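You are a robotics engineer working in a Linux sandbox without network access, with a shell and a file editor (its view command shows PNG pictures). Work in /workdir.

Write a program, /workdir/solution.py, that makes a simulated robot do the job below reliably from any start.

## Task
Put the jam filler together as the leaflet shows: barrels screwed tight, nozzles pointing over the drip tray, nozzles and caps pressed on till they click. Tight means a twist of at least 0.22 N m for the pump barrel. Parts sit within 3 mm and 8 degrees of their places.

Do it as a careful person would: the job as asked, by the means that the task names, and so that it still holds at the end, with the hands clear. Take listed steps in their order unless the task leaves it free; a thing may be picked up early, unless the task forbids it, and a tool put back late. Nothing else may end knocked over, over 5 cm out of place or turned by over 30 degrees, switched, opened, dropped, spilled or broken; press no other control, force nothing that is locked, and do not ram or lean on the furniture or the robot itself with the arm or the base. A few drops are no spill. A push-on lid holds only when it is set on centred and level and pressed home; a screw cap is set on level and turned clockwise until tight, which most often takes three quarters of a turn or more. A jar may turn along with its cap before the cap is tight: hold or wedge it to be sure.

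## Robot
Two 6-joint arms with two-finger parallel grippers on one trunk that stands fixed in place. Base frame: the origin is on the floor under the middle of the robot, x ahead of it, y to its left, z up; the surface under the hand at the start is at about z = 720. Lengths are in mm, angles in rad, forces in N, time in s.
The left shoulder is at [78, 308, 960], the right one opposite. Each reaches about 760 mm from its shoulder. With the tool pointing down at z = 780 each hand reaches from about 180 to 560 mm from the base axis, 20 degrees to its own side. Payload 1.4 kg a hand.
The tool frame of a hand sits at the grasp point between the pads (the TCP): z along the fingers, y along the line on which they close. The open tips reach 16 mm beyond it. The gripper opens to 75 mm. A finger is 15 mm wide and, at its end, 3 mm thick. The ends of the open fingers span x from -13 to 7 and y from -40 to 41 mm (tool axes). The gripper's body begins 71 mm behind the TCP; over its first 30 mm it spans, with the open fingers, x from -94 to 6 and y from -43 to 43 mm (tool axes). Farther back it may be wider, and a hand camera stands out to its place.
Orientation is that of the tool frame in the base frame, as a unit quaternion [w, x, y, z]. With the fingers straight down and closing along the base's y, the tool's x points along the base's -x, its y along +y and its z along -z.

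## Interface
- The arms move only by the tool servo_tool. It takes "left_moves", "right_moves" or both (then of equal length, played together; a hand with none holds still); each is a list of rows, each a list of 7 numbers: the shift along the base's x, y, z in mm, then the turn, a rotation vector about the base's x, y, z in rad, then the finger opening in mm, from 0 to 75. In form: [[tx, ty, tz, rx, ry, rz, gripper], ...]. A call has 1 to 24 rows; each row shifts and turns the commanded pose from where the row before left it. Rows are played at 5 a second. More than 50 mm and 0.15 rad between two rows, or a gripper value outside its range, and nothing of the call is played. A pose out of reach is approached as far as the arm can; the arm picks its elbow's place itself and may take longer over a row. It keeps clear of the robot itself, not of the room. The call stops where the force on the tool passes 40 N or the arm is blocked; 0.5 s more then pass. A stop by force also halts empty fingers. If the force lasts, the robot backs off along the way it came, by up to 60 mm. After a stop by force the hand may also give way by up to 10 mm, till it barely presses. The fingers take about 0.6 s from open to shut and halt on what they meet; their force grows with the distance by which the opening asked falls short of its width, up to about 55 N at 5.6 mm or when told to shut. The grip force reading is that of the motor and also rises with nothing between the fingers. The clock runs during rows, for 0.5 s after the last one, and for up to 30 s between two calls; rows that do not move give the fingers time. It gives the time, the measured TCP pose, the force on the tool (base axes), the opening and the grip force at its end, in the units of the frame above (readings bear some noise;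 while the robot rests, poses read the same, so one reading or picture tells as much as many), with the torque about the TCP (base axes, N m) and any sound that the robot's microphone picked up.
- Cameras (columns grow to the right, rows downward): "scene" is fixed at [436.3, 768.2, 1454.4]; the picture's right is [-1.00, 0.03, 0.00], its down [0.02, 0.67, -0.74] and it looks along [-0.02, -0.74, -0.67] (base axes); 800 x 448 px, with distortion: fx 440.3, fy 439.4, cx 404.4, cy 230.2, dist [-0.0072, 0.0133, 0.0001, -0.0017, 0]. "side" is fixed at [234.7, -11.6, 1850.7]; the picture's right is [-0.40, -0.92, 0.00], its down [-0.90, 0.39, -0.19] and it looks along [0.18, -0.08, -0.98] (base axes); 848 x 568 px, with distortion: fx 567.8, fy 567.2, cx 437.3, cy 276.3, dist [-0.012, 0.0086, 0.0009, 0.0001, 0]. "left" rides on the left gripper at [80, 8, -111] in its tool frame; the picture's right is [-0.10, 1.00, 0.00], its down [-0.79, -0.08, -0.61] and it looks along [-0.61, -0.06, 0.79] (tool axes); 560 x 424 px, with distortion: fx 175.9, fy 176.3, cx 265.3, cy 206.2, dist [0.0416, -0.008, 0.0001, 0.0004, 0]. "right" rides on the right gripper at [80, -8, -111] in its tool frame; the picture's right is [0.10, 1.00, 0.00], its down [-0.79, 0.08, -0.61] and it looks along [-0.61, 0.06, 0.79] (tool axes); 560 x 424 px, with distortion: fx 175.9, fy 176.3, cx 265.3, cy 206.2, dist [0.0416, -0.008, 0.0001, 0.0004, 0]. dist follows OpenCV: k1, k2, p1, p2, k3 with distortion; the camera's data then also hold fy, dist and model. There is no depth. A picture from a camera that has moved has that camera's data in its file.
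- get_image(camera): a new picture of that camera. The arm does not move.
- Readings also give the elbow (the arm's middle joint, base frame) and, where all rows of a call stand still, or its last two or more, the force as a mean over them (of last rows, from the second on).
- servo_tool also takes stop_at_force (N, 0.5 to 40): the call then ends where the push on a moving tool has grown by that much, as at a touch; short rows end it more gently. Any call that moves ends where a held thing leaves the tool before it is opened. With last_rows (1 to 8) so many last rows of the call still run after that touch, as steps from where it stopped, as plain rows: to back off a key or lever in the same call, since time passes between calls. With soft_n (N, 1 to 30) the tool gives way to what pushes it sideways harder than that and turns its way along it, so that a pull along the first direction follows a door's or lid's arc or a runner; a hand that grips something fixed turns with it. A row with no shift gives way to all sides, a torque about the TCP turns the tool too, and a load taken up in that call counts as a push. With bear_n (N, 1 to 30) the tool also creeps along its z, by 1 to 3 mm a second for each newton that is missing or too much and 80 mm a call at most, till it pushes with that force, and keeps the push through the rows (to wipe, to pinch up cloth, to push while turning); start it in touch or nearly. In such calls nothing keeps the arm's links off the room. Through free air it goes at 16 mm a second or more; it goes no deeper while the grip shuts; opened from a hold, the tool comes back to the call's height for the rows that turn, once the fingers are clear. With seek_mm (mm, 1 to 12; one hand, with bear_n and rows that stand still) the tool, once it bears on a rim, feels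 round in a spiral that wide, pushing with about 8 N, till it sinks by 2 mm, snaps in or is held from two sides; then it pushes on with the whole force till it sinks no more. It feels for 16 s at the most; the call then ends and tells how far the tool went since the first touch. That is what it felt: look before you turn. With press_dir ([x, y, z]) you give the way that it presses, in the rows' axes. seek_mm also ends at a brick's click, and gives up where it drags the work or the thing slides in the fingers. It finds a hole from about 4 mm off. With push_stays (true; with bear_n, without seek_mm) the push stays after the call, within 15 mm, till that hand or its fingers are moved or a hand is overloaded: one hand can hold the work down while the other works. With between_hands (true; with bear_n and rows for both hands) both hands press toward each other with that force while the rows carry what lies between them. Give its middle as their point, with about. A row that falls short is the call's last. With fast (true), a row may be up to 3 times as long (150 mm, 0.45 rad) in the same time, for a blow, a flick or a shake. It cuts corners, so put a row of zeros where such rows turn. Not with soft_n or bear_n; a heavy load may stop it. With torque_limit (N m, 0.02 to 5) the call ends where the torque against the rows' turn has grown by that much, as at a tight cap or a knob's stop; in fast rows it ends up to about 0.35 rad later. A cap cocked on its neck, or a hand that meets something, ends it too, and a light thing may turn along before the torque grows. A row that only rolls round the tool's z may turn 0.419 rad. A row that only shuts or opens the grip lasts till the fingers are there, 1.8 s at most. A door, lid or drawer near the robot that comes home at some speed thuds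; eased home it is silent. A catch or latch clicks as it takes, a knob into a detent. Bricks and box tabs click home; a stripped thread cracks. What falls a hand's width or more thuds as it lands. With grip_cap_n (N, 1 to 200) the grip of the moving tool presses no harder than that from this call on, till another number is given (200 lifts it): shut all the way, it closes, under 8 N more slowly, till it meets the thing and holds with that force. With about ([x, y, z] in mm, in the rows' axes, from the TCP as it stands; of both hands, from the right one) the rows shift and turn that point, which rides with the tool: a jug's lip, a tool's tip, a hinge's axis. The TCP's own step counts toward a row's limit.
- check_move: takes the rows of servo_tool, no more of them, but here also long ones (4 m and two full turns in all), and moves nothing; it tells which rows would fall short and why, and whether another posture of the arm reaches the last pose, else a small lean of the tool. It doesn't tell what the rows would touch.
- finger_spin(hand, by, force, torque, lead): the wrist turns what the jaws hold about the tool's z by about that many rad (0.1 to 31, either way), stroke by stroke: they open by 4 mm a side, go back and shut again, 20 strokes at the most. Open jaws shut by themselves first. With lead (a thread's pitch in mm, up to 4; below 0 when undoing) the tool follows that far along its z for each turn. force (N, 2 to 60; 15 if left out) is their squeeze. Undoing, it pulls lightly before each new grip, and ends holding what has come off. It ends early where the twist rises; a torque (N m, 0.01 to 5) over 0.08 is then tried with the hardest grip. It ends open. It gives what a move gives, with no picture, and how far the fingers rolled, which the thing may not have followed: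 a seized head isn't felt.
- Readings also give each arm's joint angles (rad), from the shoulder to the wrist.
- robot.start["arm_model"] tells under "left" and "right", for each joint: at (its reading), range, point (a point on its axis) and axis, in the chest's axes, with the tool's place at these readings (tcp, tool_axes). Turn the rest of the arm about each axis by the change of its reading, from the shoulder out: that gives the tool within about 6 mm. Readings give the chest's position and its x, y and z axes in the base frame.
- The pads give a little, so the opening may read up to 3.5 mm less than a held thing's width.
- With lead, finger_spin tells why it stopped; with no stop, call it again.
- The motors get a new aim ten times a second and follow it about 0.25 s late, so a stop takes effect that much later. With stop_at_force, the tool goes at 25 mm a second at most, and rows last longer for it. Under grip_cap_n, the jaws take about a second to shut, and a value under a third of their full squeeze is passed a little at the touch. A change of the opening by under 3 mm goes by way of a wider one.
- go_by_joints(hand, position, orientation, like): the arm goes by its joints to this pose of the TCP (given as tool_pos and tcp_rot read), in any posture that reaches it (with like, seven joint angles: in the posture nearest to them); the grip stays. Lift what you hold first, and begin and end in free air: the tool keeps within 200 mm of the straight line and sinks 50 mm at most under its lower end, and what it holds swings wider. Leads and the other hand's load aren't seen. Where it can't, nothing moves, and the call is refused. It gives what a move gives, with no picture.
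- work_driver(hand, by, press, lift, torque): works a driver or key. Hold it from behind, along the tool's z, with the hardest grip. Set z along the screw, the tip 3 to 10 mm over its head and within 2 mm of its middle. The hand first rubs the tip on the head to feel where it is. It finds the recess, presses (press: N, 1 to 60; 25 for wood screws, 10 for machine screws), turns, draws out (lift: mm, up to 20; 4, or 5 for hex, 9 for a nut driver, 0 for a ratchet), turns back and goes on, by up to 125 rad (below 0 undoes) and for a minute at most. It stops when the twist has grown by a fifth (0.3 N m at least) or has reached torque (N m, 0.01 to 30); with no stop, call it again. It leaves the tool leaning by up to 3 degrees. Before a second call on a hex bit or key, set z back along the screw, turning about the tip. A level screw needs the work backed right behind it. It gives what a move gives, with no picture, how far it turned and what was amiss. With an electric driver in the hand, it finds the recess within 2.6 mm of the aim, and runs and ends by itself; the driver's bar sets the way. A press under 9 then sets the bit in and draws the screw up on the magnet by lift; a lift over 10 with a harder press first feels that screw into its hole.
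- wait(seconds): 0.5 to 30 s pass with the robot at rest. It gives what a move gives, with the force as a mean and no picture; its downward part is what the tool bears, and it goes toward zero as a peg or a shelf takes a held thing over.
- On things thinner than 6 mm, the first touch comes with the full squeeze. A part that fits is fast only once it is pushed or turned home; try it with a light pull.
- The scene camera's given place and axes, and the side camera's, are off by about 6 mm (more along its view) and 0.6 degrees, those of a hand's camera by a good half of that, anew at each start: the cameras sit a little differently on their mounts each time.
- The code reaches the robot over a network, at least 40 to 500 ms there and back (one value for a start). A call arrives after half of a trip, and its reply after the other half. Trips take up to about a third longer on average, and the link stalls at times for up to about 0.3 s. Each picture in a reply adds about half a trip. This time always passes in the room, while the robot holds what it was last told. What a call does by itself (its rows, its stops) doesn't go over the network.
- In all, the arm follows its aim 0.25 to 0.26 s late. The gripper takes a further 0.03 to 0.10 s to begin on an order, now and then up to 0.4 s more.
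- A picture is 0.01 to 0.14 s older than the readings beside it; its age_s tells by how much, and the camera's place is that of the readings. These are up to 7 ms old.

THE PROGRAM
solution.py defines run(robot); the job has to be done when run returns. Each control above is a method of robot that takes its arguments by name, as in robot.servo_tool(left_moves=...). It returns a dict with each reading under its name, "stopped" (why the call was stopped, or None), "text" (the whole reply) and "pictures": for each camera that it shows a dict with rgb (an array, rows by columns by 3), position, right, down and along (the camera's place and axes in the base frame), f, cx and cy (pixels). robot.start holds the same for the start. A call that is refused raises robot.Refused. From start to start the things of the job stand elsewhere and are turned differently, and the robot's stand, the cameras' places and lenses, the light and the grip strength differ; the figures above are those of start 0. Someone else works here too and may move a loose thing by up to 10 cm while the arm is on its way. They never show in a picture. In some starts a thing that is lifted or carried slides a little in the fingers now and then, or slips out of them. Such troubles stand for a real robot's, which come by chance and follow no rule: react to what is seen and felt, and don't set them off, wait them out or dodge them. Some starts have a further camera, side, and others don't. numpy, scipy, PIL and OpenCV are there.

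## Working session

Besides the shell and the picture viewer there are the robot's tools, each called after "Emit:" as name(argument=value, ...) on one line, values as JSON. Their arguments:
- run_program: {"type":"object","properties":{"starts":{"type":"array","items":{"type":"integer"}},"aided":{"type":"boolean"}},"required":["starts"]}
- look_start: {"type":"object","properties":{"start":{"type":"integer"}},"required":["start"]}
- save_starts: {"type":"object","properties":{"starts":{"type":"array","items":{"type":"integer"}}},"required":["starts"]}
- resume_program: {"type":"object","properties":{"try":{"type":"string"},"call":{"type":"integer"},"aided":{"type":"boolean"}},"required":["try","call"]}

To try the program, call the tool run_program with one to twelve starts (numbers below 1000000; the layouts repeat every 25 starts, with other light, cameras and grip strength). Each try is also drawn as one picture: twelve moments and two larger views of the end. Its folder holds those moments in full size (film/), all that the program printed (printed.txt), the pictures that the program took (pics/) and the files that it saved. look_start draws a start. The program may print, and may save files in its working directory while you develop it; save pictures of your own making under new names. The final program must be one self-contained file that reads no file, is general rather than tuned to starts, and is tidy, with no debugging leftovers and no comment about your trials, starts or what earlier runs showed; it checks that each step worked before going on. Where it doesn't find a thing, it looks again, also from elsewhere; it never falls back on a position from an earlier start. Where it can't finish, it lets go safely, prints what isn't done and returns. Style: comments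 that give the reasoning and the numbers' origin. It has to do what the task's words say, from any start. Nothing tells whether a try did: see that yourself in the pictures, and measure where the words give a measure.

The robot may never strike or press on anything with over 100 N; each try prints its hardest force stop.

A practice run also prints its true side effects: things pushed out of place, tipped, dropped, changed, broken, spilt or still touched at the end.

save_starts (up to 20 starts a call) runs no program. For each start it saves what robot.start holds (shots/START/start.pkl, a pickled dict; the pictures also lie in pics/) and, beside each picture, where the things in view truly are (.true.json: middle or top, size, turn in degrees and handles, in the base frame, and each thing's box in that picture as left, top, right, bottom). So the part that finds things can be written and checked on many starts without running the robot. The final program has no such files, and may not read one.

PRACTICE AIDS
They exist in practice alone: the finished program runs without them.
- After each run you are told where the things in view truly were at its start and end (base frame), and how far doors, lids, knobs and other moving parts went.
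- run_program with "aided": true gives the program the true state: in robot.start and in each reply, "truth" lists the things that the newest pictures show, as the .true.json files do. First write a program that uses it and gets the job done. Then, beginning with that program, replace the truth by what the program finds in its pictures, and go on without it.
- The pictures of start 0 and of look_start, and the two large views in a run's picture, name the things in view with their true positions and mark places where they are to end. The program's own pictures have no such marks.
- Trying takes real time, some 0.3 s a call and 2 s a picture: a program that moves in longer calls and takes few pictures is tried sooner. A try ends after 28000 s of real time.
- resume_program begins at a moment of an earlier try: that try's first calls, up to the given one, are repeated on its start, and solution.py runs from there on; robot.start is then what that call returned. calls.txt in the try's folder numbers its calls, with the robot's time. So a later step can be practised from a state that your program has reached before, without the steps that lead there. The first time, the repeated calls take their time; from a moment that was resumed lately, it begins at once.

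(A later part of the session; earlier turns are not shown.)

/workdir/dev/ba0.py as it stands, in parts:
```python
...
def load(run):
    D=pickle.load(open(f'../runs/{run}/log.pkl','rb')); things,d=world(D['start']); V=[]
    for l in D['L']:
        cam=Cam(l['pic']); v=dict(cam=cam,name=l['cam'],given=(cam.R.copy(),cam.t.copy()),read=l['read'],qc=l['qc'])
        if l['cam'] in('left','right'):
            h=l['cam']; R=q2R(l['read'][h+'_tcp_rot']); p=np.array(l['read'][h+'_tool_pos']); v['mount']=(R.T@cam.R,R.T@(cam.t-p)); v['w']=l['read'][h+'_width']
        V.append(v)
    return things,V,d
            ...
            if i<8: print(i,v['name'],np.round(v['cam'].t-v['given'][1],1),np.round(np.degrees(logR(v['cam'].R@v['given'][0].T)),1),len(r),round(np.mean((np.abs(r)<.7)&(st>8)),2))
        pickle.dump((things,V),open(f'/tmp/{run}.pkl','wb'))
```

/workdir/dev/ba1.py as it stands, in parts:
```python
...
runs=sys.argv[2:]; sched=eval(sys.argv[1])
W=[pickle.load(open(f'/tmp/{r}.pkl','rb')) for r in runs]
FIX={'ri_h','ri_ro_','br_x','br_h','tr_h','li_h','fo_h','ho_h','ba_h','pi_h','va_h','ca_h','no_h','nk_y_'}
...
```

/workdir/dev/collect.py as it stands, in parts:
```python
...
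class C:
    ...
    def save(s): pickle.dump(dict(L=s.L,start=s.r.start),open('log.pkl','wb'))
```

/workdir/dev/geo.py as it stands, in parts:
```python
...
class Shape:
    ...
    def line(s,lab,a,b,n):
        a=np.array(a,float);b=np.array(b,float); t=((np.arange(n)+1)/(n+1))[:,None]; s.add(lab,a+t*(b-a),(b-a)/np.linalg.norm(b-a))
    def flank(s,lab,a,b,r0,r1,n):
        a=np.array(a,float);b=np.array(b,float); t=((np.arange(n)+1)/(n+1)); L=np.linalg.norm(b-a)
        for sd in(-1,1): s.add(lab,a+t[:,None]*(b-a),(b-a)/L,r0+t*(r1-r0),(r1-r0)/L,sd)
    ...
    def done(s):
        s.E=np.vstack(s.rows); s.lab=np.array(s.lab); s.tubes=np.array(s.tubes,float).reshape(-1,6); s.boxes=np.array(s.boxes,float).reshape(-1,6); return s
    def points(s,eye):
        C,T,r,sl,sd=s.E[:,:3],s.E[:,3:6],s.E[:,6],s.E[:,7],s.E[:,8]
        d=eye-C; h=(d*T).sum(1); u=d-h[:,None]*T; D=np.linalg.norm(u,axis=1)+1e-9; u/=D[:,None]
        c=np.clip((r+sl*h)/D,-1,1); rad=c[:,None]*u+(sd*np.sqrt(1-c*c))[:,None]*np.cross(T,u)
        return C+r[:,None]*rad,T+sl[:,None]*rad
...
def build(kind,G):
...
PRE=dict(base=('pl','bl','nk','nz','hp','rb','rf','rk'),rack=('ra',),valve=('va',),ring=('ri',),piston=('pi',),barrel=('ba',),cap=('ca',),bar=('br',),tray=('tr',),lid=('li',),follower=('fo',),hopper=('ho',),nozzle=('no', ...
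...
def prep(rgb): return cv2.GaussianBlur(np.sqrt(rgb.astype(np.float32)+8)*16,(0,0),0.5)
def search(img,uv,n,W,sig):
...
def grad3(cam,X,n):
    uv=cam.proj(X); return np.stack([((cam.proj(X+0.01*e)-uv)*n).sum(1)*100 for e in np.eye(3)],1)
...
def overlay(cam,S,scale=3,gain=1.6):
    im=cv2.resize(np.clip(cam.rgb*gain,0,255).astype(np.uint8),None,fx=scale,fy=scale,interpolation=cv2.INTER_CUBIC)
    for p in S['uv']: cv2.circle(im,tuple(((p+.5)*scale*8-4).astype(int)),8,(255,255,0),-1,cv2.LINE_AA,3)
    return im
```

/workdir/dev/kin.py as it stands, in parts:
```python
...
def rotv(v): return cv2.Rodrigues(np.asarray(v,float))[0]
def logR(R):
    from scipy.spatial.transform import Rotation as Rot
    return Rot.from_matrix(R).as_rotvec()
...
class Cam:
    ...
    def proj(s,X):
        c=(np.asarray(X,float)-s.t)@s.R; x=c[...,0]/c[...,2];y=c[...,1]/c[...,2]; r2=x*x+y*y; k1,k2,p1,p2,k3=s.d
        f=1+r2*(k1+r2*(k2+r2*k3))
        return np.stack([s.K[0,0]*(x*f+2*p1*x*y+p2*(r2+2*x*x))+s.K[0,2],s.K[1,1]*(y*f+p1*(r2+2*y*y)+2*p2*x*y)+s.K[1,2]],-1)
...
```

View /tmp/a.png

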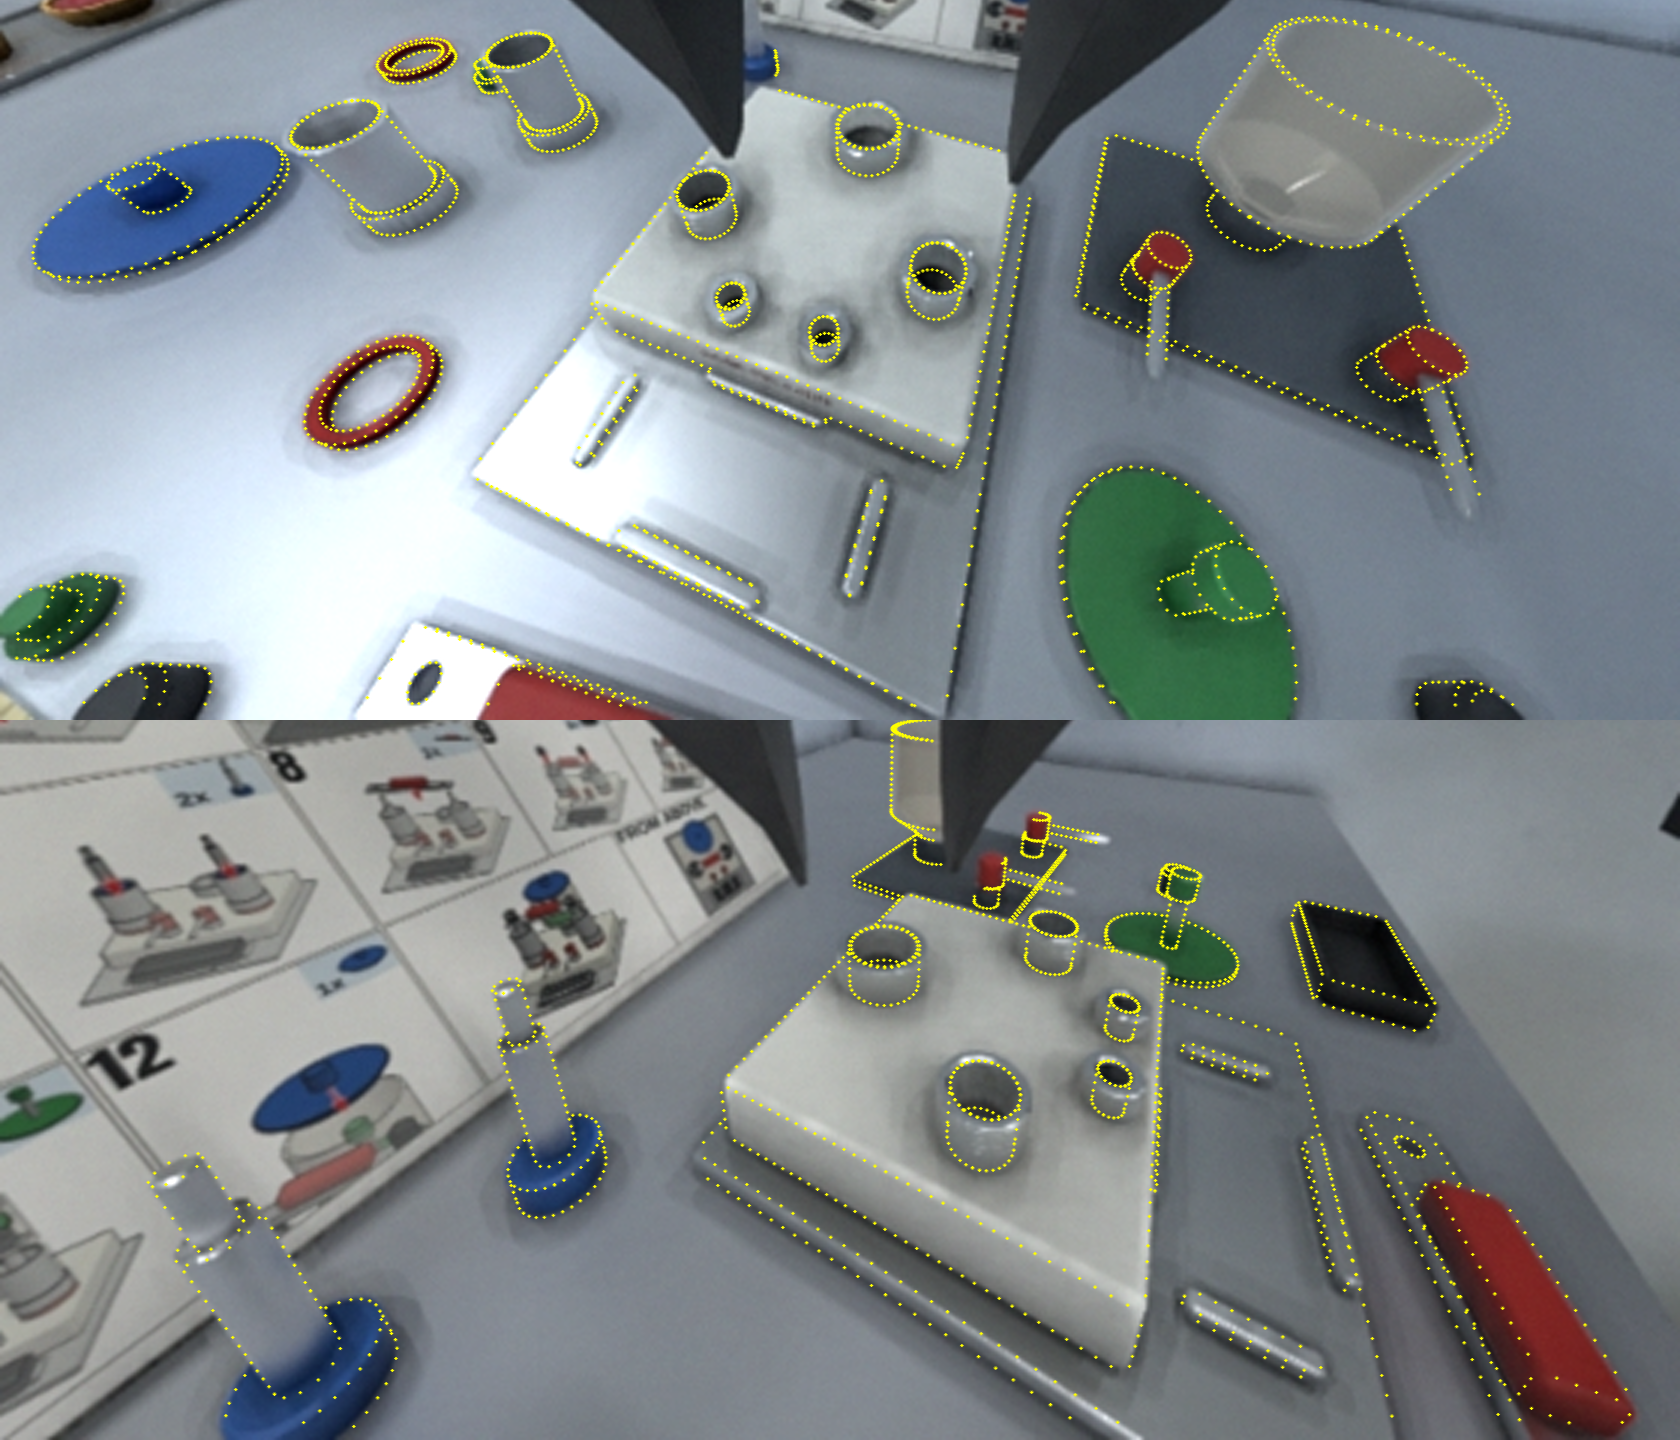

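```bash
cd /workdir/dev; cat > prof.py <<'EOF'
from ba0 import *
W=[pickle.load(open(f'/tmp/{r}.pkl','rb')) for r in ('006_start4','006_start10','006_start22')]
SH={k:build(k,G) for k in PRE}
items=[('neck','base',[(0,60),(0,-60)],(0,26),(36,74)),('nsock','base',[(-40,22),(-40,-22)],(0,20),(36,66)),('hsock','base',[(72,0)],(4,28),(36,72)),('barrel','barrel',[(0,0)],(8,28),(-4,76)),('rackh','rack',[(0,0)],(8,50),(-2,60)),('nozzle','nozzle',[(0,0)],(0,16),(-12,38))]
out=[]
for name,kind,cs,(r0,r1),(z0,z1) in items:
    rs=np.arange(r0,r1,.25); zs=np.arange(z1,z0,-.25); RR,ZZ=np.meshgrid(rs,zs); acc=np.zeros(RR.shape); cnt=0; acc2=np.zeros(RR.shape)
    for things,V in W:
        for v in V[2:]:
            cam=v['cam']; im=None
            for o in things:
                if o['kind']!=kind: continue
                for c in cs:
                    C=o['t']+o['R']@(*c,0); mid=C+(0,0,(z0+z1)/2); cc=(mid-cam.t)@cam.R
                    if np.linalg.norm(cc)>230 or cc[2]<50: continue
                    uv=cam.proj(mid)
                    if not(40<uv[0]<520 and 30<uv[1]<165): continue
                    if im is None:
                        im=prep(cam.rgb); gx=cv2.Sobel(im,-1,1,0)/8; gy=cv2.Sobel(im,-1,0,1)/8
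                    d=cam.t-C; a0=np.arctan2(d[1],d[0]); sil=np.arccos(np.clip(RR/np.hypot(*d[:2]),0,1))
                    for a,A in[(a0+k*np.pi/4+0*RR,acc) for k in range(8)]+[(a0+sil,acc2),(a0-sil,acc2)]:
                        X=C+np.stack([RR*np.cos(a),RR*np.sin(a),ZZ],-1); uv=cam.proj(X).astype(np.float32)
                        T=np.stack([-np.sin(a),np.cos(a),0*a],-1) if A is acc else np.array([0,0,1.])
                        t=cam.proj(X+T*.1)-uv; t/=np.linalg.norm(t,axis=-1,keepdims=True)
                        g=-cv2.remap(gx,uv[...,0],uv[...,1],1)*t[...,1:]+cv2.remap(gy,uv[...,0],uv[...,1],1)*t[...,:1]
                        A+=np.sqrt(np.minimum(np.linalg.norm(g,axis=-1),15))
                    cnt+=1
    print(name,cnt,'sil radius at z:',[(int(z),float(rs[acc2[np.argmin(abs(zs-z))].argmax()])) for z in np.arange(z0+2,z1,4)])
    for A in (acc,acc2):
        a=((A-A.min())/(A.max()-A.min()+1e-9)*255).astype(np.uint8); a=cv2.applyColorMap(cv2.resize(a,None,fx=1.6,fy=2.5),cv2.COLORMAP_TURBO)
        for r in range(0,60,5):
            if r0<=r<r1: cv2.line(a,(int((r-r0)*6.4),0),(int((r-r0)*6.4),999),(255,255,255),1); cv2.putText(a,str(r),(int((r-r0)*6.4)+1,10),0,.35,(255,255,255))
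        for z in range(-10,130,5):
            if z0<z<z1: cv2.line(a,(0,int((z1-z)*10)),(12,int((z1-z)*10)),(255,255,255),1); cv2.putText(a,str(z),(12,int((z1-z)*10)+3),0,.35,(255,255,255))
        out.append(np.pad(a,((0,820-a.shape[0]),(0,6),(0,0))))
cv2.imwrite('/tmp/a.png',np.hstack(out))
EOF
time python3 prof.py
```

```text
neck 23 sil radius at z: [(38, 18.5), (42, 19.25), (46, 19.75), (50, 6.75), (54, 8.75), (58, 9.75), (62, 12.0), (66, 12.75), (70, 12.25)]
nsock 33 sil radius at z: [(38, 12.5), (42, 14.0), (46, 14.25), (50, 3.75), (54, 5.0), (58, 6.25), (62, 5.5)]
hsock 1 sil radius at z: [(38, 4.0), (42, 18.75), (46, 5.75), (50, 12.0), (54, 14.75), (58, 14.25), (62, 17.5), (66, 17.75), (70, 17.25)]
barrel 5 sil radius at z: [(-2, 18.75), (2, 19.75), (6, 19.25), (10, 20.25), (14, 20.75), (18, 21.0), (22, 20.75), (26, 21.0), (30, 20.75), (34, 20.75), (38, 20.75), (42, 21.0), (46, 21.0), (50, 21.0), (54, 14.75), (58, 15.0), (62, 16.5), (66, 17.5), (70, 18.0), (74, 17.5)]
rackh 0 sil radius at z: [(0, 8.0), (4, 8.0), (8, 8.0), (12, 8.0), (16, 8.0), (20, 8.0), (24, 8.0), (28, 8.0), (32, 8.0), (36, 8.0), (40, 8.0), (44, 8.0), (48, 8.0), (52, 8.0), (56, 8.0)]
nozzle 0 sil radius at z: [(-10, 0.0), (-6, 0.0), (-2, 0.0), (2, 0.0), (6, 0.0), (10, 0.0), (14, 0.0), (18, 0.0), (22, 0.0), (26, 0.0), (30, 0.0), (34, 0.0)]
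real	0m4.968s
user	0m4.684s
sys	0m0.433s
```

View /tmp/a.png

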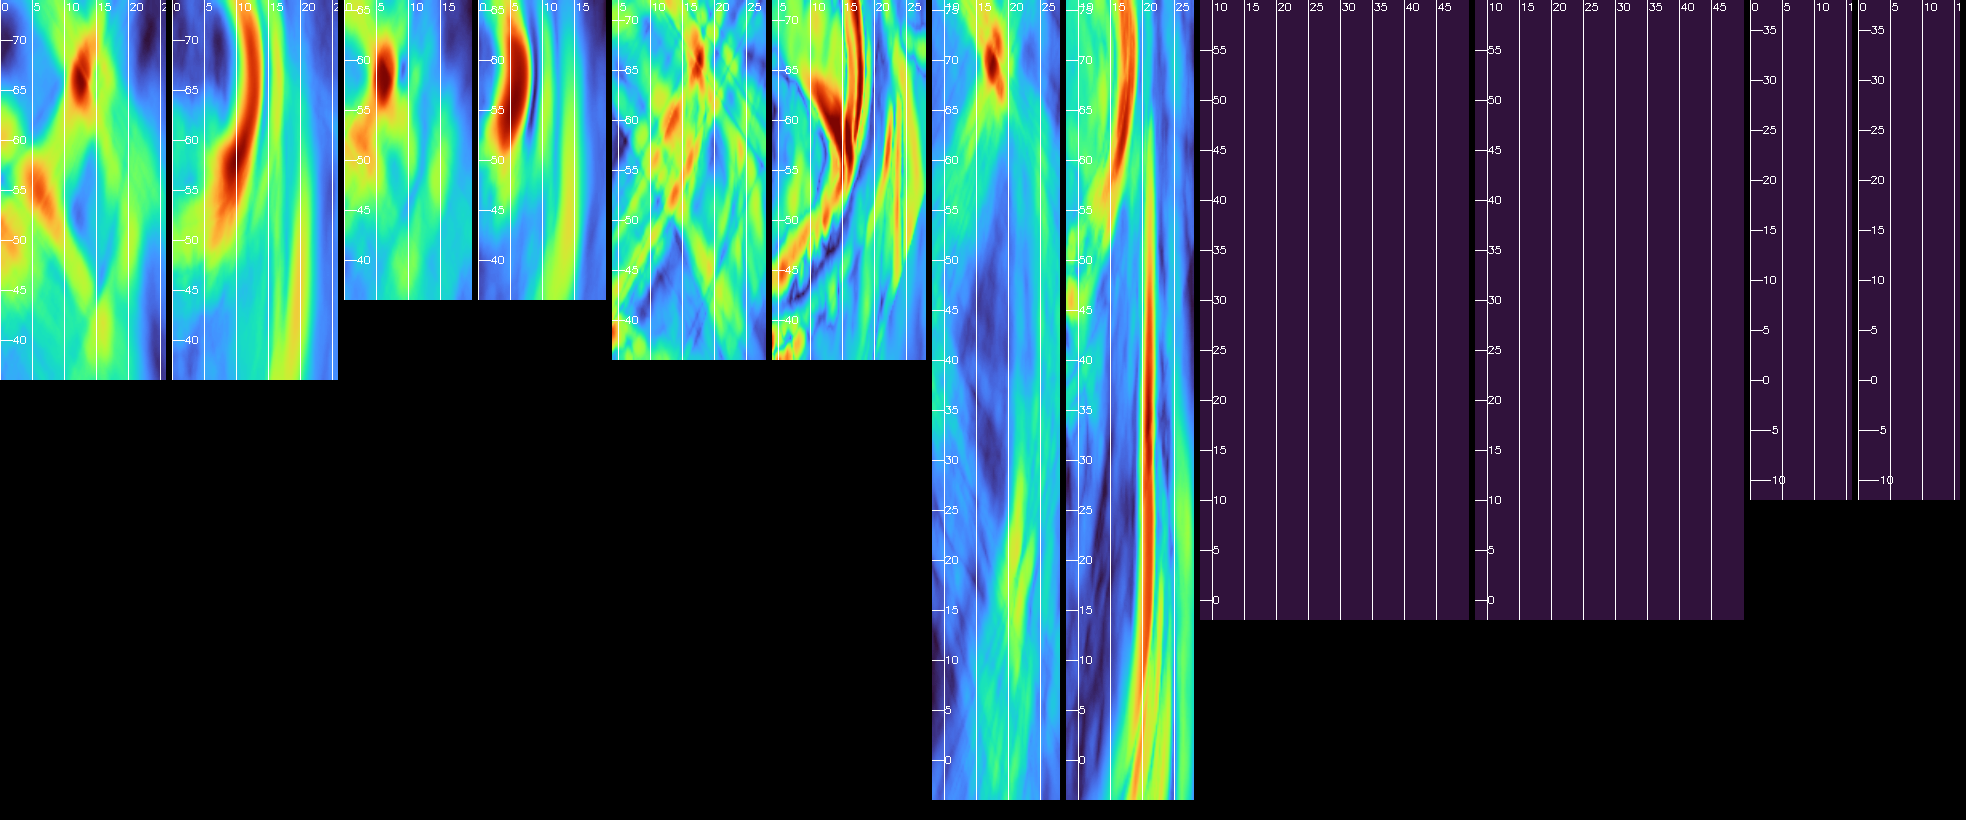

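```bash
cd /workdir/dev; python3 - <<'EOF'
import json
G=json.load(open('G.json'))
G.update(nk_ri=12,nk_ro=16.5,nk_z=66,nz_ri=6,nz_ro=10.5,nz_z=58,hp_ri=17,hp_ro=22,hp_z=65,ba_r=20.7,ba_ri=17,ba_cr=23,ba_cz=16)
json.dump(G,open('G.json','w'))
EOF
sed -i "s/^FIX={/FIX={'nk_ro','nz_ro','hp_ro','ba_r','ba_cr',/" ba1.py
python3 ba1.py "[(2,1,1),(2,.8,1),(2,.8,1)]" 006_start4 006_start10 006_start22 | head -7
cat > err.py <<'EOF'
from ba0 import *
MASS=[(1,1.0,(80,1092)),(2,0.8,(200,1270)),(3,0.45,(350,1260)),(4,.4,(340,1200)),(5,0.7,(322,1130))]
def grav(h,q):
    p,R,ps,ax,Rs,ts=fk(h,q,True); s=1 if h=='left' else -1; tau=np.zeros(6)
    for i,m,(x,z) in MASS:
        c=Rs[i]@(x,300*s,z)+ts[i]
        for j in range(i+1): tau[j]+=np.cross(c-ps[j],(0,0,-9.81*m))@ax[j]/1000
    return tau
for run in sys.argv[1:]:
  things,V=pickle.load(open(f'/tmp/{run}.pkl','rb'))
  for h in('left','right'):
    E=[];A=[];Q=[];TAU=[];JJ=[];DQ=[];prev=None
    for v in V:
        if v['name']!=h: continue
        R0,t0=v['given']; c=v['cam']; q=j6(v['read'],h); _,_,ps,ax,_,_=fk(h,q,True)
        J=np.vstack([np.cross(ax,t0-ps).T,ax.T*200]); M=np.block([[R0,np.zeros((3,3))],[np.zeros((3,3)),R0*200]])
        E.append(np.r_[c.t-t0,200*logR(c.R@R0.T)]); JJ.append(J); A.append(M); Q.append(q); TAU.append(grav(h,q)); DQ.append(np.sign(q-prev) if prev is not None else 0*q); prev=q
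    E,JJ,A,Q,TAU,DQ=map(np.array,(E,JJ,A,Q,TAU,DQ))
    for name,F in (('off',[]),('grav',[TAU]),('grav+sg',[TAU,np.sign(TAU)]),('grav+dir',[TAU,DQ]),('grav+scale',[TAU,Q-Q.mean(0)])):
        X=np.concatenate([JJ,A]+[JJ*f[:,None,:] for f in F],2).reshape(-1,12+6*len(F)); y=E.ravel()
        reg=np.r_[[1/.05]*6,[1/2]*3,[1/.004]*3,[1/.03]*6*len(F)]*.5
        w=np.ones(len(y))
        for _ in range(5):
            x=np.linalg.lstsq(np.vstack([X*w[:,None],np.diag(reg)]),np.r_[y*w,0*reg],rcond=None)[0]; r=(y-X@x).reshape(-1,6); w=np.repeat(1/np.sqrt(1+(r**2).sum(1)/9),6)
        print(run,h,name,'mad',np.round(1.48*np.median(np.abs(r),0),2),'off',np.round(x[:6]*1e3),'m',np.round(x[6:9],1),np.round(x[12:]*1e3,0)[1:])
EOF
python3 err.py 006_start4 006_start10 006_start22
```

```text
0 inl [0.46 0.52 0.59 0.65] dG 1.49
1 inl [0.49 0.53 0.59 0.65] dG 0.61
2 inl [0.49 0.54 0.6  0.65] dG 0.47
{'pl_x0': -123.3, 'pl_x1': 108.5, 'pl_y': 99.5, 'pl_z': 14.1, 'bl_x0': -57.0, 'bl_x1': 100.2, 'bl_y': 87.7, 'bl_z': 43.6, 'nk_y': 60.0, 'nk_ri': 12.2, 'nk_ro': 16.5, 'nk_z': 66.2, 'nz_x': -40.1, 'nz_y': 22.0, 'nz_ri': 5.9, 'nz_ro': 10.5, 'nz_z': 58.4, 'hp_x': 72.8, 'hp_ri': 17.0, 'hp_ro': 22.0, 'hp_z': 63.8, 'rb_y': 60.0, 'rb_w': 3.1, 'rb_x0': -106.2, 'rb_x1': -71.1, 'rb_z': 16.3, 'rf_x': -118.5, 'rk_x': -59.1, 'rf_y': 29.5, 'va_r': 11.1, 'va_z': 9.6, 'va_kr': 6.6, 'va_h': 20.0, 'ri_ri': 17.5, 'ri_ro': 22.5, 'ri_h': 8.0, 'pi_r': 15.9, 'pi_z': 15.5, 'pi_rr': 7.0, 'pi_z2': 74.6, 'pi_tr': 4.0, 'pi_h': 98.0, 'ba_cr': 23.0, 'ba_cz': 17.3, 'ba_r': 20.7, 'ba_ri': 17.1, 'ba_h': 70.0, 'ca_r': 11.0, 'ca_z': 18.3, 'ca_tr': 9.0, 'ca_h': 22.0, 'br_x': 75.0, 'br_y': 10.9, 'br_z': 8.2, 'br_hx': 29.6, 'br_hy': 10.2, 'br_h': 24.0, 'br_ox': 60.0, 'br_or': 4.6, 'tr_x': 52.4, 'tr_y': 24.6, 'tr_h': 18.0, 'li_sr':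 38.2, 'li_z0': 6.9, 'li_r': 47.7, 'li_z1': 11.5, 'li_kr': 9.3, 'li_h': 32.0, 'fo_r': 40.6, 'fo_z': 4.1, 'fo_sr': 4.9, 'fo_z2': 43.0, 'fo_kr': 8.4, 'fo_h': 60.0, 'ho_nr': 16.2, 'ho_z0': 18.5, 'ho_z1': 41.5, 'ho_r': 45.1, 'ho_h': 118.0, 'no_z0': 13.2, 'no_r': 10.2, 'no_h': 34.0, 'no_sz': 24.1, 'no_sr': 3.8, 'no_l': 63.5, 'ra_x0': -99.2, 'ra_x1': 40.3, 'ra_y': 85.6, 'ra_z': 5.8, 'ra_nx': -74.8, 'ra_ny': 55.1, 'ra_hr': 21.6, 'ra_hz': 30.2, 'ra_nr': 9.7, 'ra_nz': 22.5}
006_start4 [515.122 -49.96  720.   ] 0.001219568628972269 rms vs truth 0.333044594465199
006_start10 [515.152  -0.121 720.   ] -0.034400042866523345 rms vs truth 0.28745371876857884
006_start22 [565.069  49.956 720.   ] 0.023665351451334464 rms vs truth 0.331829262134649
006_start4 left off mad [2.89 2.3  3.67 0.85 0.72 0.52] off [-16. -35.  45. -39. -66.  39.] m [-2.  -4.1 -3.6] []
006_start4 left grav mad [2.27 2.05 1.4  0.73 1.05 0.63] off [-17. -80.  18. -31. -66.  38.] m [-2.2 -6.7 -0.8] [ 4.  3. 13. 46.  0.]
006_start4 left grav+sg mad [2.33 2.   1.4  0.75 1.08 0.59] off [-17. -59.  13. -23. -66.  38.] m [-2.2 -6.7 -0.8] [  4.   4.  14.  45.   0.   0. -21.   5.  -8.   0.   1.]
006_start4 left grav+dir mad [1.94 2.11 1.42 0.72 1.31 0.6 ] off [-16. -82.  49. -34. -66.  39.] m [-1.9 -6.7 -1.4] [ 5. -2. 14. 40.  0. -0. -3. -3. -2.  0. -1.]
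006_start4 left grav+scale mad [1.11 1.49 1.03 0.71 1.19 0.83] off [ -17. -140.   61.  -24.  -68.   37.] m [-1.8 -5.  -0.6] [  9.  -0. -24.   9.   0.  22. -67. -42. -54. -11.   3.]
006_start4 right off mad [0.38 0.62 0.76 0.33 0.58 0.57] off [  5.  -3.   7. -10.   6. -55.] m [-1.7  1.8  1.7] []
006_start4 right grav mad [0.38 0.63 0.58 0.38 0.34 0.55] off [  5.  -8.  -3.  -9.   5. -55.] m [-1.8  1.1  2.6] [ 1.  1.  7. 16. -0.]
006_start4 right grav+sg mad [0.37 0.7  0.58 0.28 0.32 0.49] off [  5.  -6.  -2.  -6.   5. -55.] m [-1.8  1.1  2.6] [ 1.  1.  8. 15. -0. -0. -2. -1. -2.  1. -1.]
006_start4 right grav+dir mad [0.45 0.66 0.42 0.25 0.4  0.55] off [  5. -16. -10.  -8.   5. -55.] m [-1.8  0.9  2.6] [ 1.  2.  7. 13. -0. -0. -1.  1.  0. -0. -1.]
006_start4 right grav+scale mad [0.43 0.76 0.62 0.36 0.28 0.5 ] off [  5.   6. -15.  -6.   4. -55.] m [-1.8  0.8  2.9] [ -1.   3.   5.  -4.  -0.   6.   9.   1.  -2. -12.   0.]
006_start10 left off mad [0.9  0.97 1.41 0.68 0.57 0.67] off [ -2. -12.  17. -20. -10.  12.] m [-0.4  2.4  4.9] []
006_start10 left grav mad [0.81 0.95 0.94 0.41 0.55 0.58] off [ -3. -34.  19. -20. -11.  12.] m [-0.5  1.   6.7] [ 2. -1. 12. 29.  0.]
006_start10 left grav+sg mad [0.83 0.93 0.91 0.46 0.57 0.61] off [ -3. -24.  14. -14. -11.  12.] m [-0.5  1.1  6.7] [ 2. -1. 13. 23. -0. -0. -9.  5. -5.  1.  0.]
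006_start10 left grav+dir mad [0.68 0.73 0.73 0.38 0.51 0.41] off [ -3. -41.  26. -21. -11.  12.] m [-0.6  1.   6.7] [ 2. -2. 11. 15.  0.  1. -2. -1. -1. -1. -1.]
006_start10 left grav+scale mad [0.67 0.87 0.81 0.45 0.49 0.64] off [ -3. -59.  44. -18. -12.  12.] m [-0.3  1.6  7.1] [  4.  -4.   0.  -2.  -0.  11. -24. -14. -19. -11.   1.]
006_start10 right off mad [1.03 1.98 1.82 0.35 0.92 0.63] off [  7.  52. -64.  72.  58. -20.] m [-1.1  3.7 -6.7] []
006_start10 right grav mad [1.07 2.13 0.67 0.69 0.59 0.6 ] off [   7.   88. -119.   74.   58.  -19.] m [-1.5  3.5 -6.5] [-3. 10.  0.  3. -1.]
006_start10 right grav+sg mad [1.05 2.07 0.64 0.64 0.63 0.55] off [  7.  65. -90.  55.  58. -19.] m [-1.6  3.5 -6.4] [ -3.  10.   0.   0.  -1.   0.  23. -32.  20.   1.  -0.]
006_start10 right grav+dir mad [0.97 1.63 0.52 0.66 0.59 0.39] off [   6.   79. -115.   76.   58.  -20.] m [-1.2  3.  -6.1] [-3.  9.  0.  1. -1. -2. -0.  2.  0. -0. -1.]
006_start10 right grav+scale mad [0.83 1.35 0.78 0.61 0.64 0.6 ] off [  6.  55. -96.  71.  57. -20.] m [-1.   2.5 -5.8] [  0.   4.  24.   4.  -2. -33.   7.  25.  28.  -6.   1.]
006_start22 left off mad [1.65 2.7  2.53 0.98 0.72 0.51] off [-10.  55. -65.  88.  13.  17.] m [-2.9  3.9  8.3] []
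006_start22 left grav mad [1.61 2.72 1.67 0.8  1.18 0.57] off [-10.  90. -81.  83.  12.  17.] m [-2.8  4.8  6.8] [ -3.   3.   1. -22.   0.]
006_start22 left grav+sg mad [1.66 2.67 1.63 0.77 1.19 0.61] off [-10.  66. -62.  61.  12.  17.] m [-2.8  4.7  6.8] [ -3.   4.  -1. -19.   0.   0.  24. -22.  22.  -1.  -1.]
006_start22 left grav+dir mad [1.23 2.35 1.66 0.82 0.86 0.57] off [-10.  91. -83.  82.  13.  17.] m [-2.9  4.6  6.9] [ -3.   3.   7. -31.   0.  -0.   1.   3.   3.  -3.  -0.]
006_start22 left grav+scale mad [1.39 1.85 1.54 0.86 1.04 1.16] off [  -9.  104. -105.   76.   15.   18.] m [-2.9  3.9  4.8] [ -3.   4.  30.  -1.  -0. -29.  27.  31.  42.   1.  -5.]
006_start22 right off mad [0.93 0.63 0.92 0.56 0.46 0.57] off [-15.  20. -12.  25.  -7.  33.] m [-1.4 -0.7 -0.4] []
006_start22 right grav mad [0.89 0.68 0.77 0.59 0.49 0.58] off [-15.  30. -40.  28.  -7.  33.] m [-1.5 -0.9 -0. ] [-1.  5.  2. 13.  0.]
006_start22 right grav+sg mad [0.86 0.69 0.75 0.48 0.49 0.51] off [-15.  22. -30.  20.  -7.  33.] m [-1.5 -1.  -0.1] [ -1.   5.   1.  17.  -0.   0.   8. -11.   7.  -1.   1.]
006_start22 right grav+dir mad [0.91 0.72 0.48 0.42 0.42 0.72] off [-15.  22. -38.  29.  -7.  33.] m [-1.5 -0.9 -0.2] [ 0.  4.  1.  4.  0. -0. -1.  0. -0. -1. -1.]
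006_start22 right grav+scale mad [0.8  0.67 0.63 0.56 0.44 0.56] off [-15.  53. -63.  28.  -8.  33.] m [-1.6 -0.9  0.2] [-3.  9.  3.  6.  0.  0. 10. -0.  4. -6.  1.]
```

```bash
cd /workdir/dev; cat > err2.py <<'EOF'
from ba0 import *
sys.argv=sys.argv[:1]
from err import grav
def skew(v): return np.array([[0,-v[2],v[1]],[v[2],0,-v[0]],[-v[1],v[0],0]])
from scipy.optimize import least_squares
for run in ('006_start4','006_start10','006_start22'):
  things,V=pickle.load(open(f'/tmp/{run}.pkl','rb'))
  for h in('left','right'):
    vs=[v for v in V if v['name']==h]
    D=[]
    for v in vs:
        q=j6(v['read'],h); p,R=fk(h,q); R0,t0=v['given']; D.append((q,R.T@R0,R.T@(t0-p),grav(h,q),v['cam'].R,v['cam'].t))
    def res(x,mode):
        out=[]
        for q,Rm,tm,tau,Rc,tc in D:
            dq=x[:6].copy()
            if 'g' in mode: dq[1:5]+=x[12:16]*tau[1:5]
            p,R,ps,ax,Rs,ts=fk(h,q+dq,True)
            if 'l' in mode: p=p+x[16:19]+x[19]*(ps[2]-ps[1])/264+x[20]*(ps[3]-ps[2])/252
            out.append(np.r_[tc-(p+R@(tm+x[6:9])),200*logR(Rc@(R@rotv(x[9:12])@Rm).T)])
        return np.array(out)
    for mode in ('','g','l','gl','r','gr'):
        reg=.5/np.r_[[.1]*6,[2]*3,[.1 if 'r' in mode else .004]*3,[.03]*4,[10]*5]
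        s=least_squares(lambda x:np.r_[res(x,mode).ravel(),x*reg],np.zeros(21),loss='soft_l1',x_scale=.5/reg); x=s.x; r=res(x,mode)
        print(run[4:],h,f'{mode:3}',np.round(1.48*np.median(np.abs(r),0),1),np.round(x[:6]*1e3),np.round(x[6:9],1),np.round(x[9:12]*1e3),np.round(x[12:16]*1e3,1) if 'g' in mode else '',np.round(x[16:],1) if 'l' in mode else '')
EOF
time python3 err2.py
```

```text
start4 left     [2.5 2.2 3.4 0.7 0.5 0.5] [-18. -37.  43. -38. -66.  39.] [ 6.7 -1.1  1.5] [0. 2. 1.]  
start4 left g   [2.2 2.2 1.6 0.6 1.  0.5] [-19. -78.  18. -29. -65.  37.] [ 6.8 -1.4  4.6] [ 1. -5.  1.] [ 4.   3.4 11.6 39.1] 
start4 left l   [0.8 0.9 0.9 0.5 0.6 0.5] [-19.  19.   8. -62. -66.  38.] [ 2.2 -0.9 -2.6] [1. 5. 0.]  [-10.2   4.7  11.2  -3.5  -1. ]
start4 left gl  [0.9 0.9 0.9 0.5 0.4 0.5] [-20.  26. -83. -59. -65.  37.] [ 2.2 -0.9 -1.7] [2. 3. 0.] [ -0.4  17.4 -11.5   7.9] [-10.8   4.6  13.2  -3.1  -1.3]
start4 left r   [2.5 2.2 3.4 0.7 0.5 0.5] [-18. -37.  43. -38. -66.  53.] [6.6 0.7 1.5] [ 0.  2. 15.]  
start4 left gr  [2.1 2.2 1.6 0.6 1.  0.6] [-19. -78.  16. -28. -65.  53.] [6.7 0.6 4.8] [ 2. -7. 17.] [ 4.   3.4 12.3 44.7] 
start4 right     [0.4 0.6 0.8 0.3 0.6 0.6] [  5.  -3.   7. -10.   5. -55.] [-2.4 -1.6  0.3] [ 6. -0.  1.]  
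start4 right g   [0.4 0.6 0.6 0.4 0.3 0.5] [  5.  -8.  -3.  -9.   5. -55.] [-2.3 -1.7  1.4] [ 6. -2.  1.] [ 0.5  1.3  7.3 16. ] 
start4 right l   [0.4 0.5 0.7 0.3 0.5 0.6] [  1.   4.   4. -15.   5. -59.] [-2.4 -1.6  0.5] [4. 0. 1.]  [-2.9  0.7  2.3  0.1  0.8]
start4 right gl  [0.4 0.6 0.7 0.3 0.3 0.5] [  1.  -1.  -7. -14.   5. -59.] [-2.2 -1.6  2. ] [ 5. -3.  1.] [ 0.3  2.1  6.5 18.3] [-2.5  0.7  3.1 -0.   1. ]
start4 right r   [0.4 0.6 0.8 0.3 0.6 0.5] [  5.  -3.   7. -10.   5. -68.] [-2.3 -0.1  0.3] [ 6. -0. 14.]  
start4 right gr  [0.4 0.6 0.6 0.3 0.3 0.5] [  5.  -8.  -3.  -9.   5. -68.] [-2.2 -0.1  1.4] [ 7. -2. 14.] [ 0.5  1.3  7.5 16.6] 
start10 left     [0.8 1.  1.5 0.6 0.5 0.7] [ -2. -12.  17. -21. -11.  12.] [-4.7 -0.8  2.6] [ 3.  5. -0.]  
start10 left g   [0.8 0.9 0.9 0.4 0.5 0.6] [ -2. -33.  14. -19. -11.  12.] [-4.7 -1.   4.6] [4. 1. 0.] [ 1.8 -0.2 11.1 28.2] 
start10 left l   [0.5 0.7 0.7 0.5 0.4 0.7] [ -3.   7.   7. -34. -11.  12.] [-6.7 -1.   1.9] [3. 7. 0.]  [-5.2  2.3  4.6 -0.6  0.2]
start10 left gl  [0.5 0.6 0.8 0.5 0.3 0.7] [ -3.  -1. -10. -33. -11.  12.] [-6.4 -1.   3.2] [3. 5. 0.] [ 0.5  3.3  4.1 11.1] [-5.4  2.1  5.2 -0.7  0.9]
start10 left r   [0.8 1.  1.4 0.6 0.5 0.7] [ -2. -12.  17. -21. -11.  12.] [-4.7 -0.8  2.6] [ 3.  5. -0.]  
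start10 left gr  [0.8 0.9 0.9 0.4 0.5 0.6] [ -2. -33.  14. -19. -11.  16.] [-4.8 -0.6  4.7] [4. 1. 4.] [ 1.8 -0.2 11.  28. ] 
start10 right     [1.1 2.1 1.5 0.5 0.9 0.6] [  5.  52. -63.  70.  57. -20.] [ 1.2 -1.2 -7.5] [-4.  6.  1.]  
start10 right g   [1.2 2.2 0.7 0.7 0.5 0.5] [   6.   88. -147.   76.   57.  -19.] [ 1.  -1.8 -7.2] [-4.  3.  1.] [-3.3 15.2 -3.5  9.1] 
start10 right l   [0.6 0.9 0.6 0.4 0.8 0.5] [ 15.  15. -25.  72.  56. -10.] [ 2.8 -1.3 -5.5] [-1.  4.  1.]  [12.8  2.5 -2.4 -2.9 -1.7]
start10 right gl  [0.7 0.9 0.6 0.3 0.4 0.4] [ 16.  20. -62.  70.  55. -10.] [ 3.2 -1.6 -3.1] [-0. -0.  1.] [-0.3  6.5  9.2 24. ] [12.5  2.4 -0.2 -2.6 -1.6]
start10 right r   [1.1 2.1 1.5 0.5 0.9 0.5] [  5.  52. -63.  70.  57. -29.] [ 1.3 -0.  -7.5] [-5.  6. 10.]  
start10 right gr  [1.2 2.2 0.8 0.6 0.5 0.5] [   6.   88. -147.   75.   58.  -33.] [ 1.2  0.  -7.3] [-5.  4. 15.] [-3.3 15.2 -3.8  7.4] 
start22 left     [1.4 2.9 2.9 0.8 0.6 0.5] [-11.  57. -61.  84.  12.  17.] [-8.7 -4.4  1.7] [9. 9. 2.]  
start22 left g   [1.6 2.8 1.  0.7 1.2 0.6] [ -11.   95. -119.   85.   12.   17.] [-8.8 -4.2  0.4] [ 9. 10.  2.] [ -3.7  11.6 -12.7 -16.3] 
start22 left l   [0.6 0.2 0.6 0.7 0.5 0.5] [  5.  10. -18.  92.  12.  31.] [-3.1 -4.3  5.4] [5. 7. 1.]  [17.8  1.6 -4.  -0.3 -1.7]
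start22 left gl  [0.6 0.3 0.6 0.7 0.5 0.5] [ 5.  5. -5. 90. 12. 31.] [-2.8 -4.3  6.7] [5. 5. 1.] [ 0.3 -2.8 11.5  8.5] [17.7  1.6 -3.4 -0.5 -1.1]
start22 left r   [1.3 2.9 2.9 0.8 0.6 0.5] [-11.  57. -61.  84.  12.  57.] [-8.9  0.2  1.8] [ 9.  9. 42.]  
start22 left gr  [1.6 2.8 0.9 0.7 1.3 0.6] [ -11.   94. -118.   85.   12.   55.] [-8.9  0.1  0.3] [ 9. 12. 40.] [ -3.7  11.5 -13.6 -20.3] 
start22 right     [0.9 0.6 0.9 0.6 0.4 0.6] [-15.  20. -12.  25.  -7.  33.] [ 0.7 -1.6  0.1] [-9.  6.  1.]  
start22 right g   [0.9 0.7 0.8 0.6 0.5 0.6] [-15.  31. -45.  29.  -7.  33.] [ 0.7 -1.7  0.5] [-9.  3.  1.] [-0.8  5.5  0.5 12.5] 
start22 right l   [0.7 0.5 0.7 0.4 0.4 0.6] [ -3.   7. -13.  39.  -7.  44.] [ 1.  -1.5  0.2] [-5.  5.  1.]  [ 6.1 -3.1 -5.9 -0.2 -0.3]
start22 right gl  [0.7 0.5 0.6 0.4 0.4 0.6] [ -3.   0. -26.  42.  -8.  44.] [ 1.1 -1.6  1.2] [-4.  3.  1.] [ 0.4  2.1  5.9 13.2] [ 6.5 -2.9 -6.4 -0.3 -0.2]
start22 right r   [0.9 0.6 0.9 0.6 0.4 0.6] [-15.  20. -12.  25.  -7.  20.] [0.9 0.  0.1] [-10.   6.  14.]  
start22 right gr  [0.9 0.7 0.7 0.6 0.5 0.6] [-15.  30. -45.  29.  -7.  19.] [0.8 0.  0.5] [-10.   3.  14.] [-0.8  5.5  0.  11.2] 
real	3m33.126s
user	3m32.265s
sys	0m0.375s
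```

```bash
cd /workdir/dev; cat > fing.py <<'EOF'
from ba0 import *
import scipy.sparse as sp
F=dict(fx=7,ot=2.2,ob=21,bx0=-7,bx1=-42,tipz=16,hr=28.5,hx=-44,px=0,py=41,pz=-84,top=-58,iy=0,bt=0)
if os.path.exists('F.json'): F.update(json.load(open('F.json')))
def hand(F,w):
    g=type('g',(),F); s=Shape()
    for sg in(-1,1):
        y=w/2+g.iy
        s.line('outer',(g.fx,sg*(y+g.ot),14),(g.fx,sg*(y+g.ob),-50),20)
        if w>30: s.line('inner',(g.bx0,sg*y,14),(g.bx1,sg*y,-20),14)
        if w>30: s.line('tip',(g.bx0+1,sg*y,g.tipz),(g.fx-1,sg*y,g.tipz),3)
    s.flank('house',(g.hx,0,-95),(g.hx,0,-125),g.hr,g.hr,10)
    return s.done()
views=[]
for s in range(25):
    d=pickle.load(open(f'../shots/{s}/start.pkl','rb'))
    for h in('left','right'): views.append(((s,h),d['pictures'][h],d,h))
for s in(4,10,22):
    for l in pickle.load(open(f'../runs/006_start{s}/log.pkl','rb'))['L'][2::2]: views.append(((s,l['cam']),l['pic'],l['read'],l['cam']))
M={};V=[]
for key,p,r,h in views:
    c=Cam(p); R=q2R(r[h+'_tcp_rot']); t=np.array(r[h+'_tool_pos'])
    if key not in M:
        m=r['arm_model'][h]; R=np.array(m['tool_axes']).T; t=np.array(m['tcp'])+(0,0,960)
        c.R=R.T@c.R; c.t=R.T@(c.t-t); M[key]=dict(R=c.R,t=c.t,x=np.zeros(6))
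    V.append((key,c,prep(c.rgb),r[h+'_width']))
keys=['ot','ob','bx0','bx1','hr','tipz']; ids={k:len(keys)+6*i for i,k in enumerate(M)}; n=len(keys)+6*len(M)
def setc(key,c): m=M[key]; c.R=rotv(m['x'][3:])@m['R']; c.t=m['t']+m['x'][:3]
for W,sig in((20,12),(12,6),(8,4),(5,2),(3,1.5),(2,1),(2,1),(2,1)):
    H=np.zeros((n,n));b=np.zeros(n); ST=[]
    for key,c,img,w in V:
        setc(key,c); sh=hand(F,w); X,T=sh.points(c.t); uv=c.proj(X); t=c.proj(X+.1*T)-uv; t/=np.linalg.norm(t,axis=1)[:,None]; nn=np.c_[-t[:,1],t[:,0]]
        off,st=search(img,uv,nn,W,sig); g=grad3(c,X,nn); ok=(uv[:,1]<418)&(st>10)
        J=np.c_[np.array([((hand({**F,k:F[k]+.1},w).points(c.t)[0]-X)*g).sum(1)*10 for k in keys]).T,-g,-np.cross(X-c.t,g)]
        wt=ok/(1+(off/(.6*sig))**2)*.5; I=np.r_[np.arange(len(keys)),ids[key]+np.arange(6)]
        H[np.ix_(I,I)]+=J.T@(J*wt[:,None]); b[I]+=J.T@(wt*off); ST+=list(zip(sh.lab[ok],off[ok]))
    for k,i in ids.items():
        pr=np.array([1/4]*3+[1/.0035**2]*3); H[i:i+6,i:i+6]+=np.diag(pr); b[i:i+6]-=pr*M[k]['x']
    H[range(len(keys)),range(len(keys))]+=.1
    x=np.linalg.solve(H,b)
    for j,k in enumerate(keys): F[k]+=x[j]
    for k,i in ids.items(): M[k]['x']+=x[i:i+6]
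    print({k:round(F[k],2) for k in keys},{l:(round(np.median([o for a,o in ST if a==l]),2),round(np.median([abs(o) for a,o in ST if a==l]),2)) for l in set(a for a,_ in ST)}) if W<=2 else 0
X=np.array([m['x'] for m in M.values()]); print(X.mean(0),X.std(0))
for s in(4,10,22):
    for h in('left','right'): print(s,h,M[(s,h)]['x']*[1,1,1,1e3,1e3,1e3])
ims=[]
for key,c,img,w in (V[2],V[7],V[51],V[52]):
    setc(key,c); X,T=hand(F,w).points(c.t); ims.append(overlay(c,dict(uv=c.proj(X)),3,2.2)[510:,300:1260])
save('/tmp/a.png',np.vstack([np.hstack(ims[:2]),np.hstack(ims[2:])]),1)
json.dump(F,open('F2.json','w'))
EOF
time python3 fing.py
```

```text
{'ot': np.float64(-1.5), 'ob': np.float64(21.36), 'bx0': np.float64(-7.4), 'bx1': np.float64(-31.41), 'hr': np.float64(28.26), 'tipz': np.float64(15.26)} {np.str_('inner'): (np.float64(-0.01), np.float64(0.19)), np.str_('tip'): (np.float64(-0.0), np.float64(0.19)), np.str_('house'): (np.float64(-0.04), np.float64(0.13)), np.str_('outer'): (np.float64(0.02), np.float64(0.82))}
{'ot': np.float64(-1.78), 'ob': np.float64(21.51), 'bx0': np.float64(-7.29), 'bx1': np.float64(-31.34), 'hr': np.float64(28.28), 'tipz': np.float64(15.22)} {np.str_('inner'): (np.float64(-0.01), np.float64(0.2)), np.str_('tip'): (np.float64(-0.01), np.float64(0.2)), np.str_('house'): (np.float64(-0.02), np.float64(0.14)), np.str_('outer'): (np.float64(0.02), np.float64(0.76))}
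{'ot': np.float64(-2.08), 'ob': np.float64(21.63), 'bx0': np.float64(-7.23), 'bx1': np.float64(-31.3), 'hr': np.float64(28.28), 'tipz': np.float64(15.19)} {np.str_('inner'): (np.float64(-0.01), np.float64(0.2)), np.str_('tip'): (np.float64(-0.01), np.float64(0.21)), np.str_('house'): (np.float64(-0.02), np.float64(0.13)), np.str_('outer'): (np.float64(0.02), np.float64(0.69))}
[-0.891 -0.278  0.001 -0.    -0.     0.   ] [2.924 2.153 2.58  0.001 0.001 0.001]
4 left [ 2.838 -2.39  -0.75   1.999 -0.039  0.781]
4 right [-3.17  -2.35   0.903  2.545 -1.156 -1.042]
10 left [-7.051 -0.712  3.249  2.063  1.896  0.459]
10 right [ 3.912 -1.561 -1.326 -2.437 -0.802  2.573]
22 left [-3.391 -3.567  5.834  1.789  1.837  3.331]
22 right [ 2.86  -1.497  4.908 -4.618  1.946  2.869]
real	0m12.655s
user	0m7.470s
sys	0m5.250s
```

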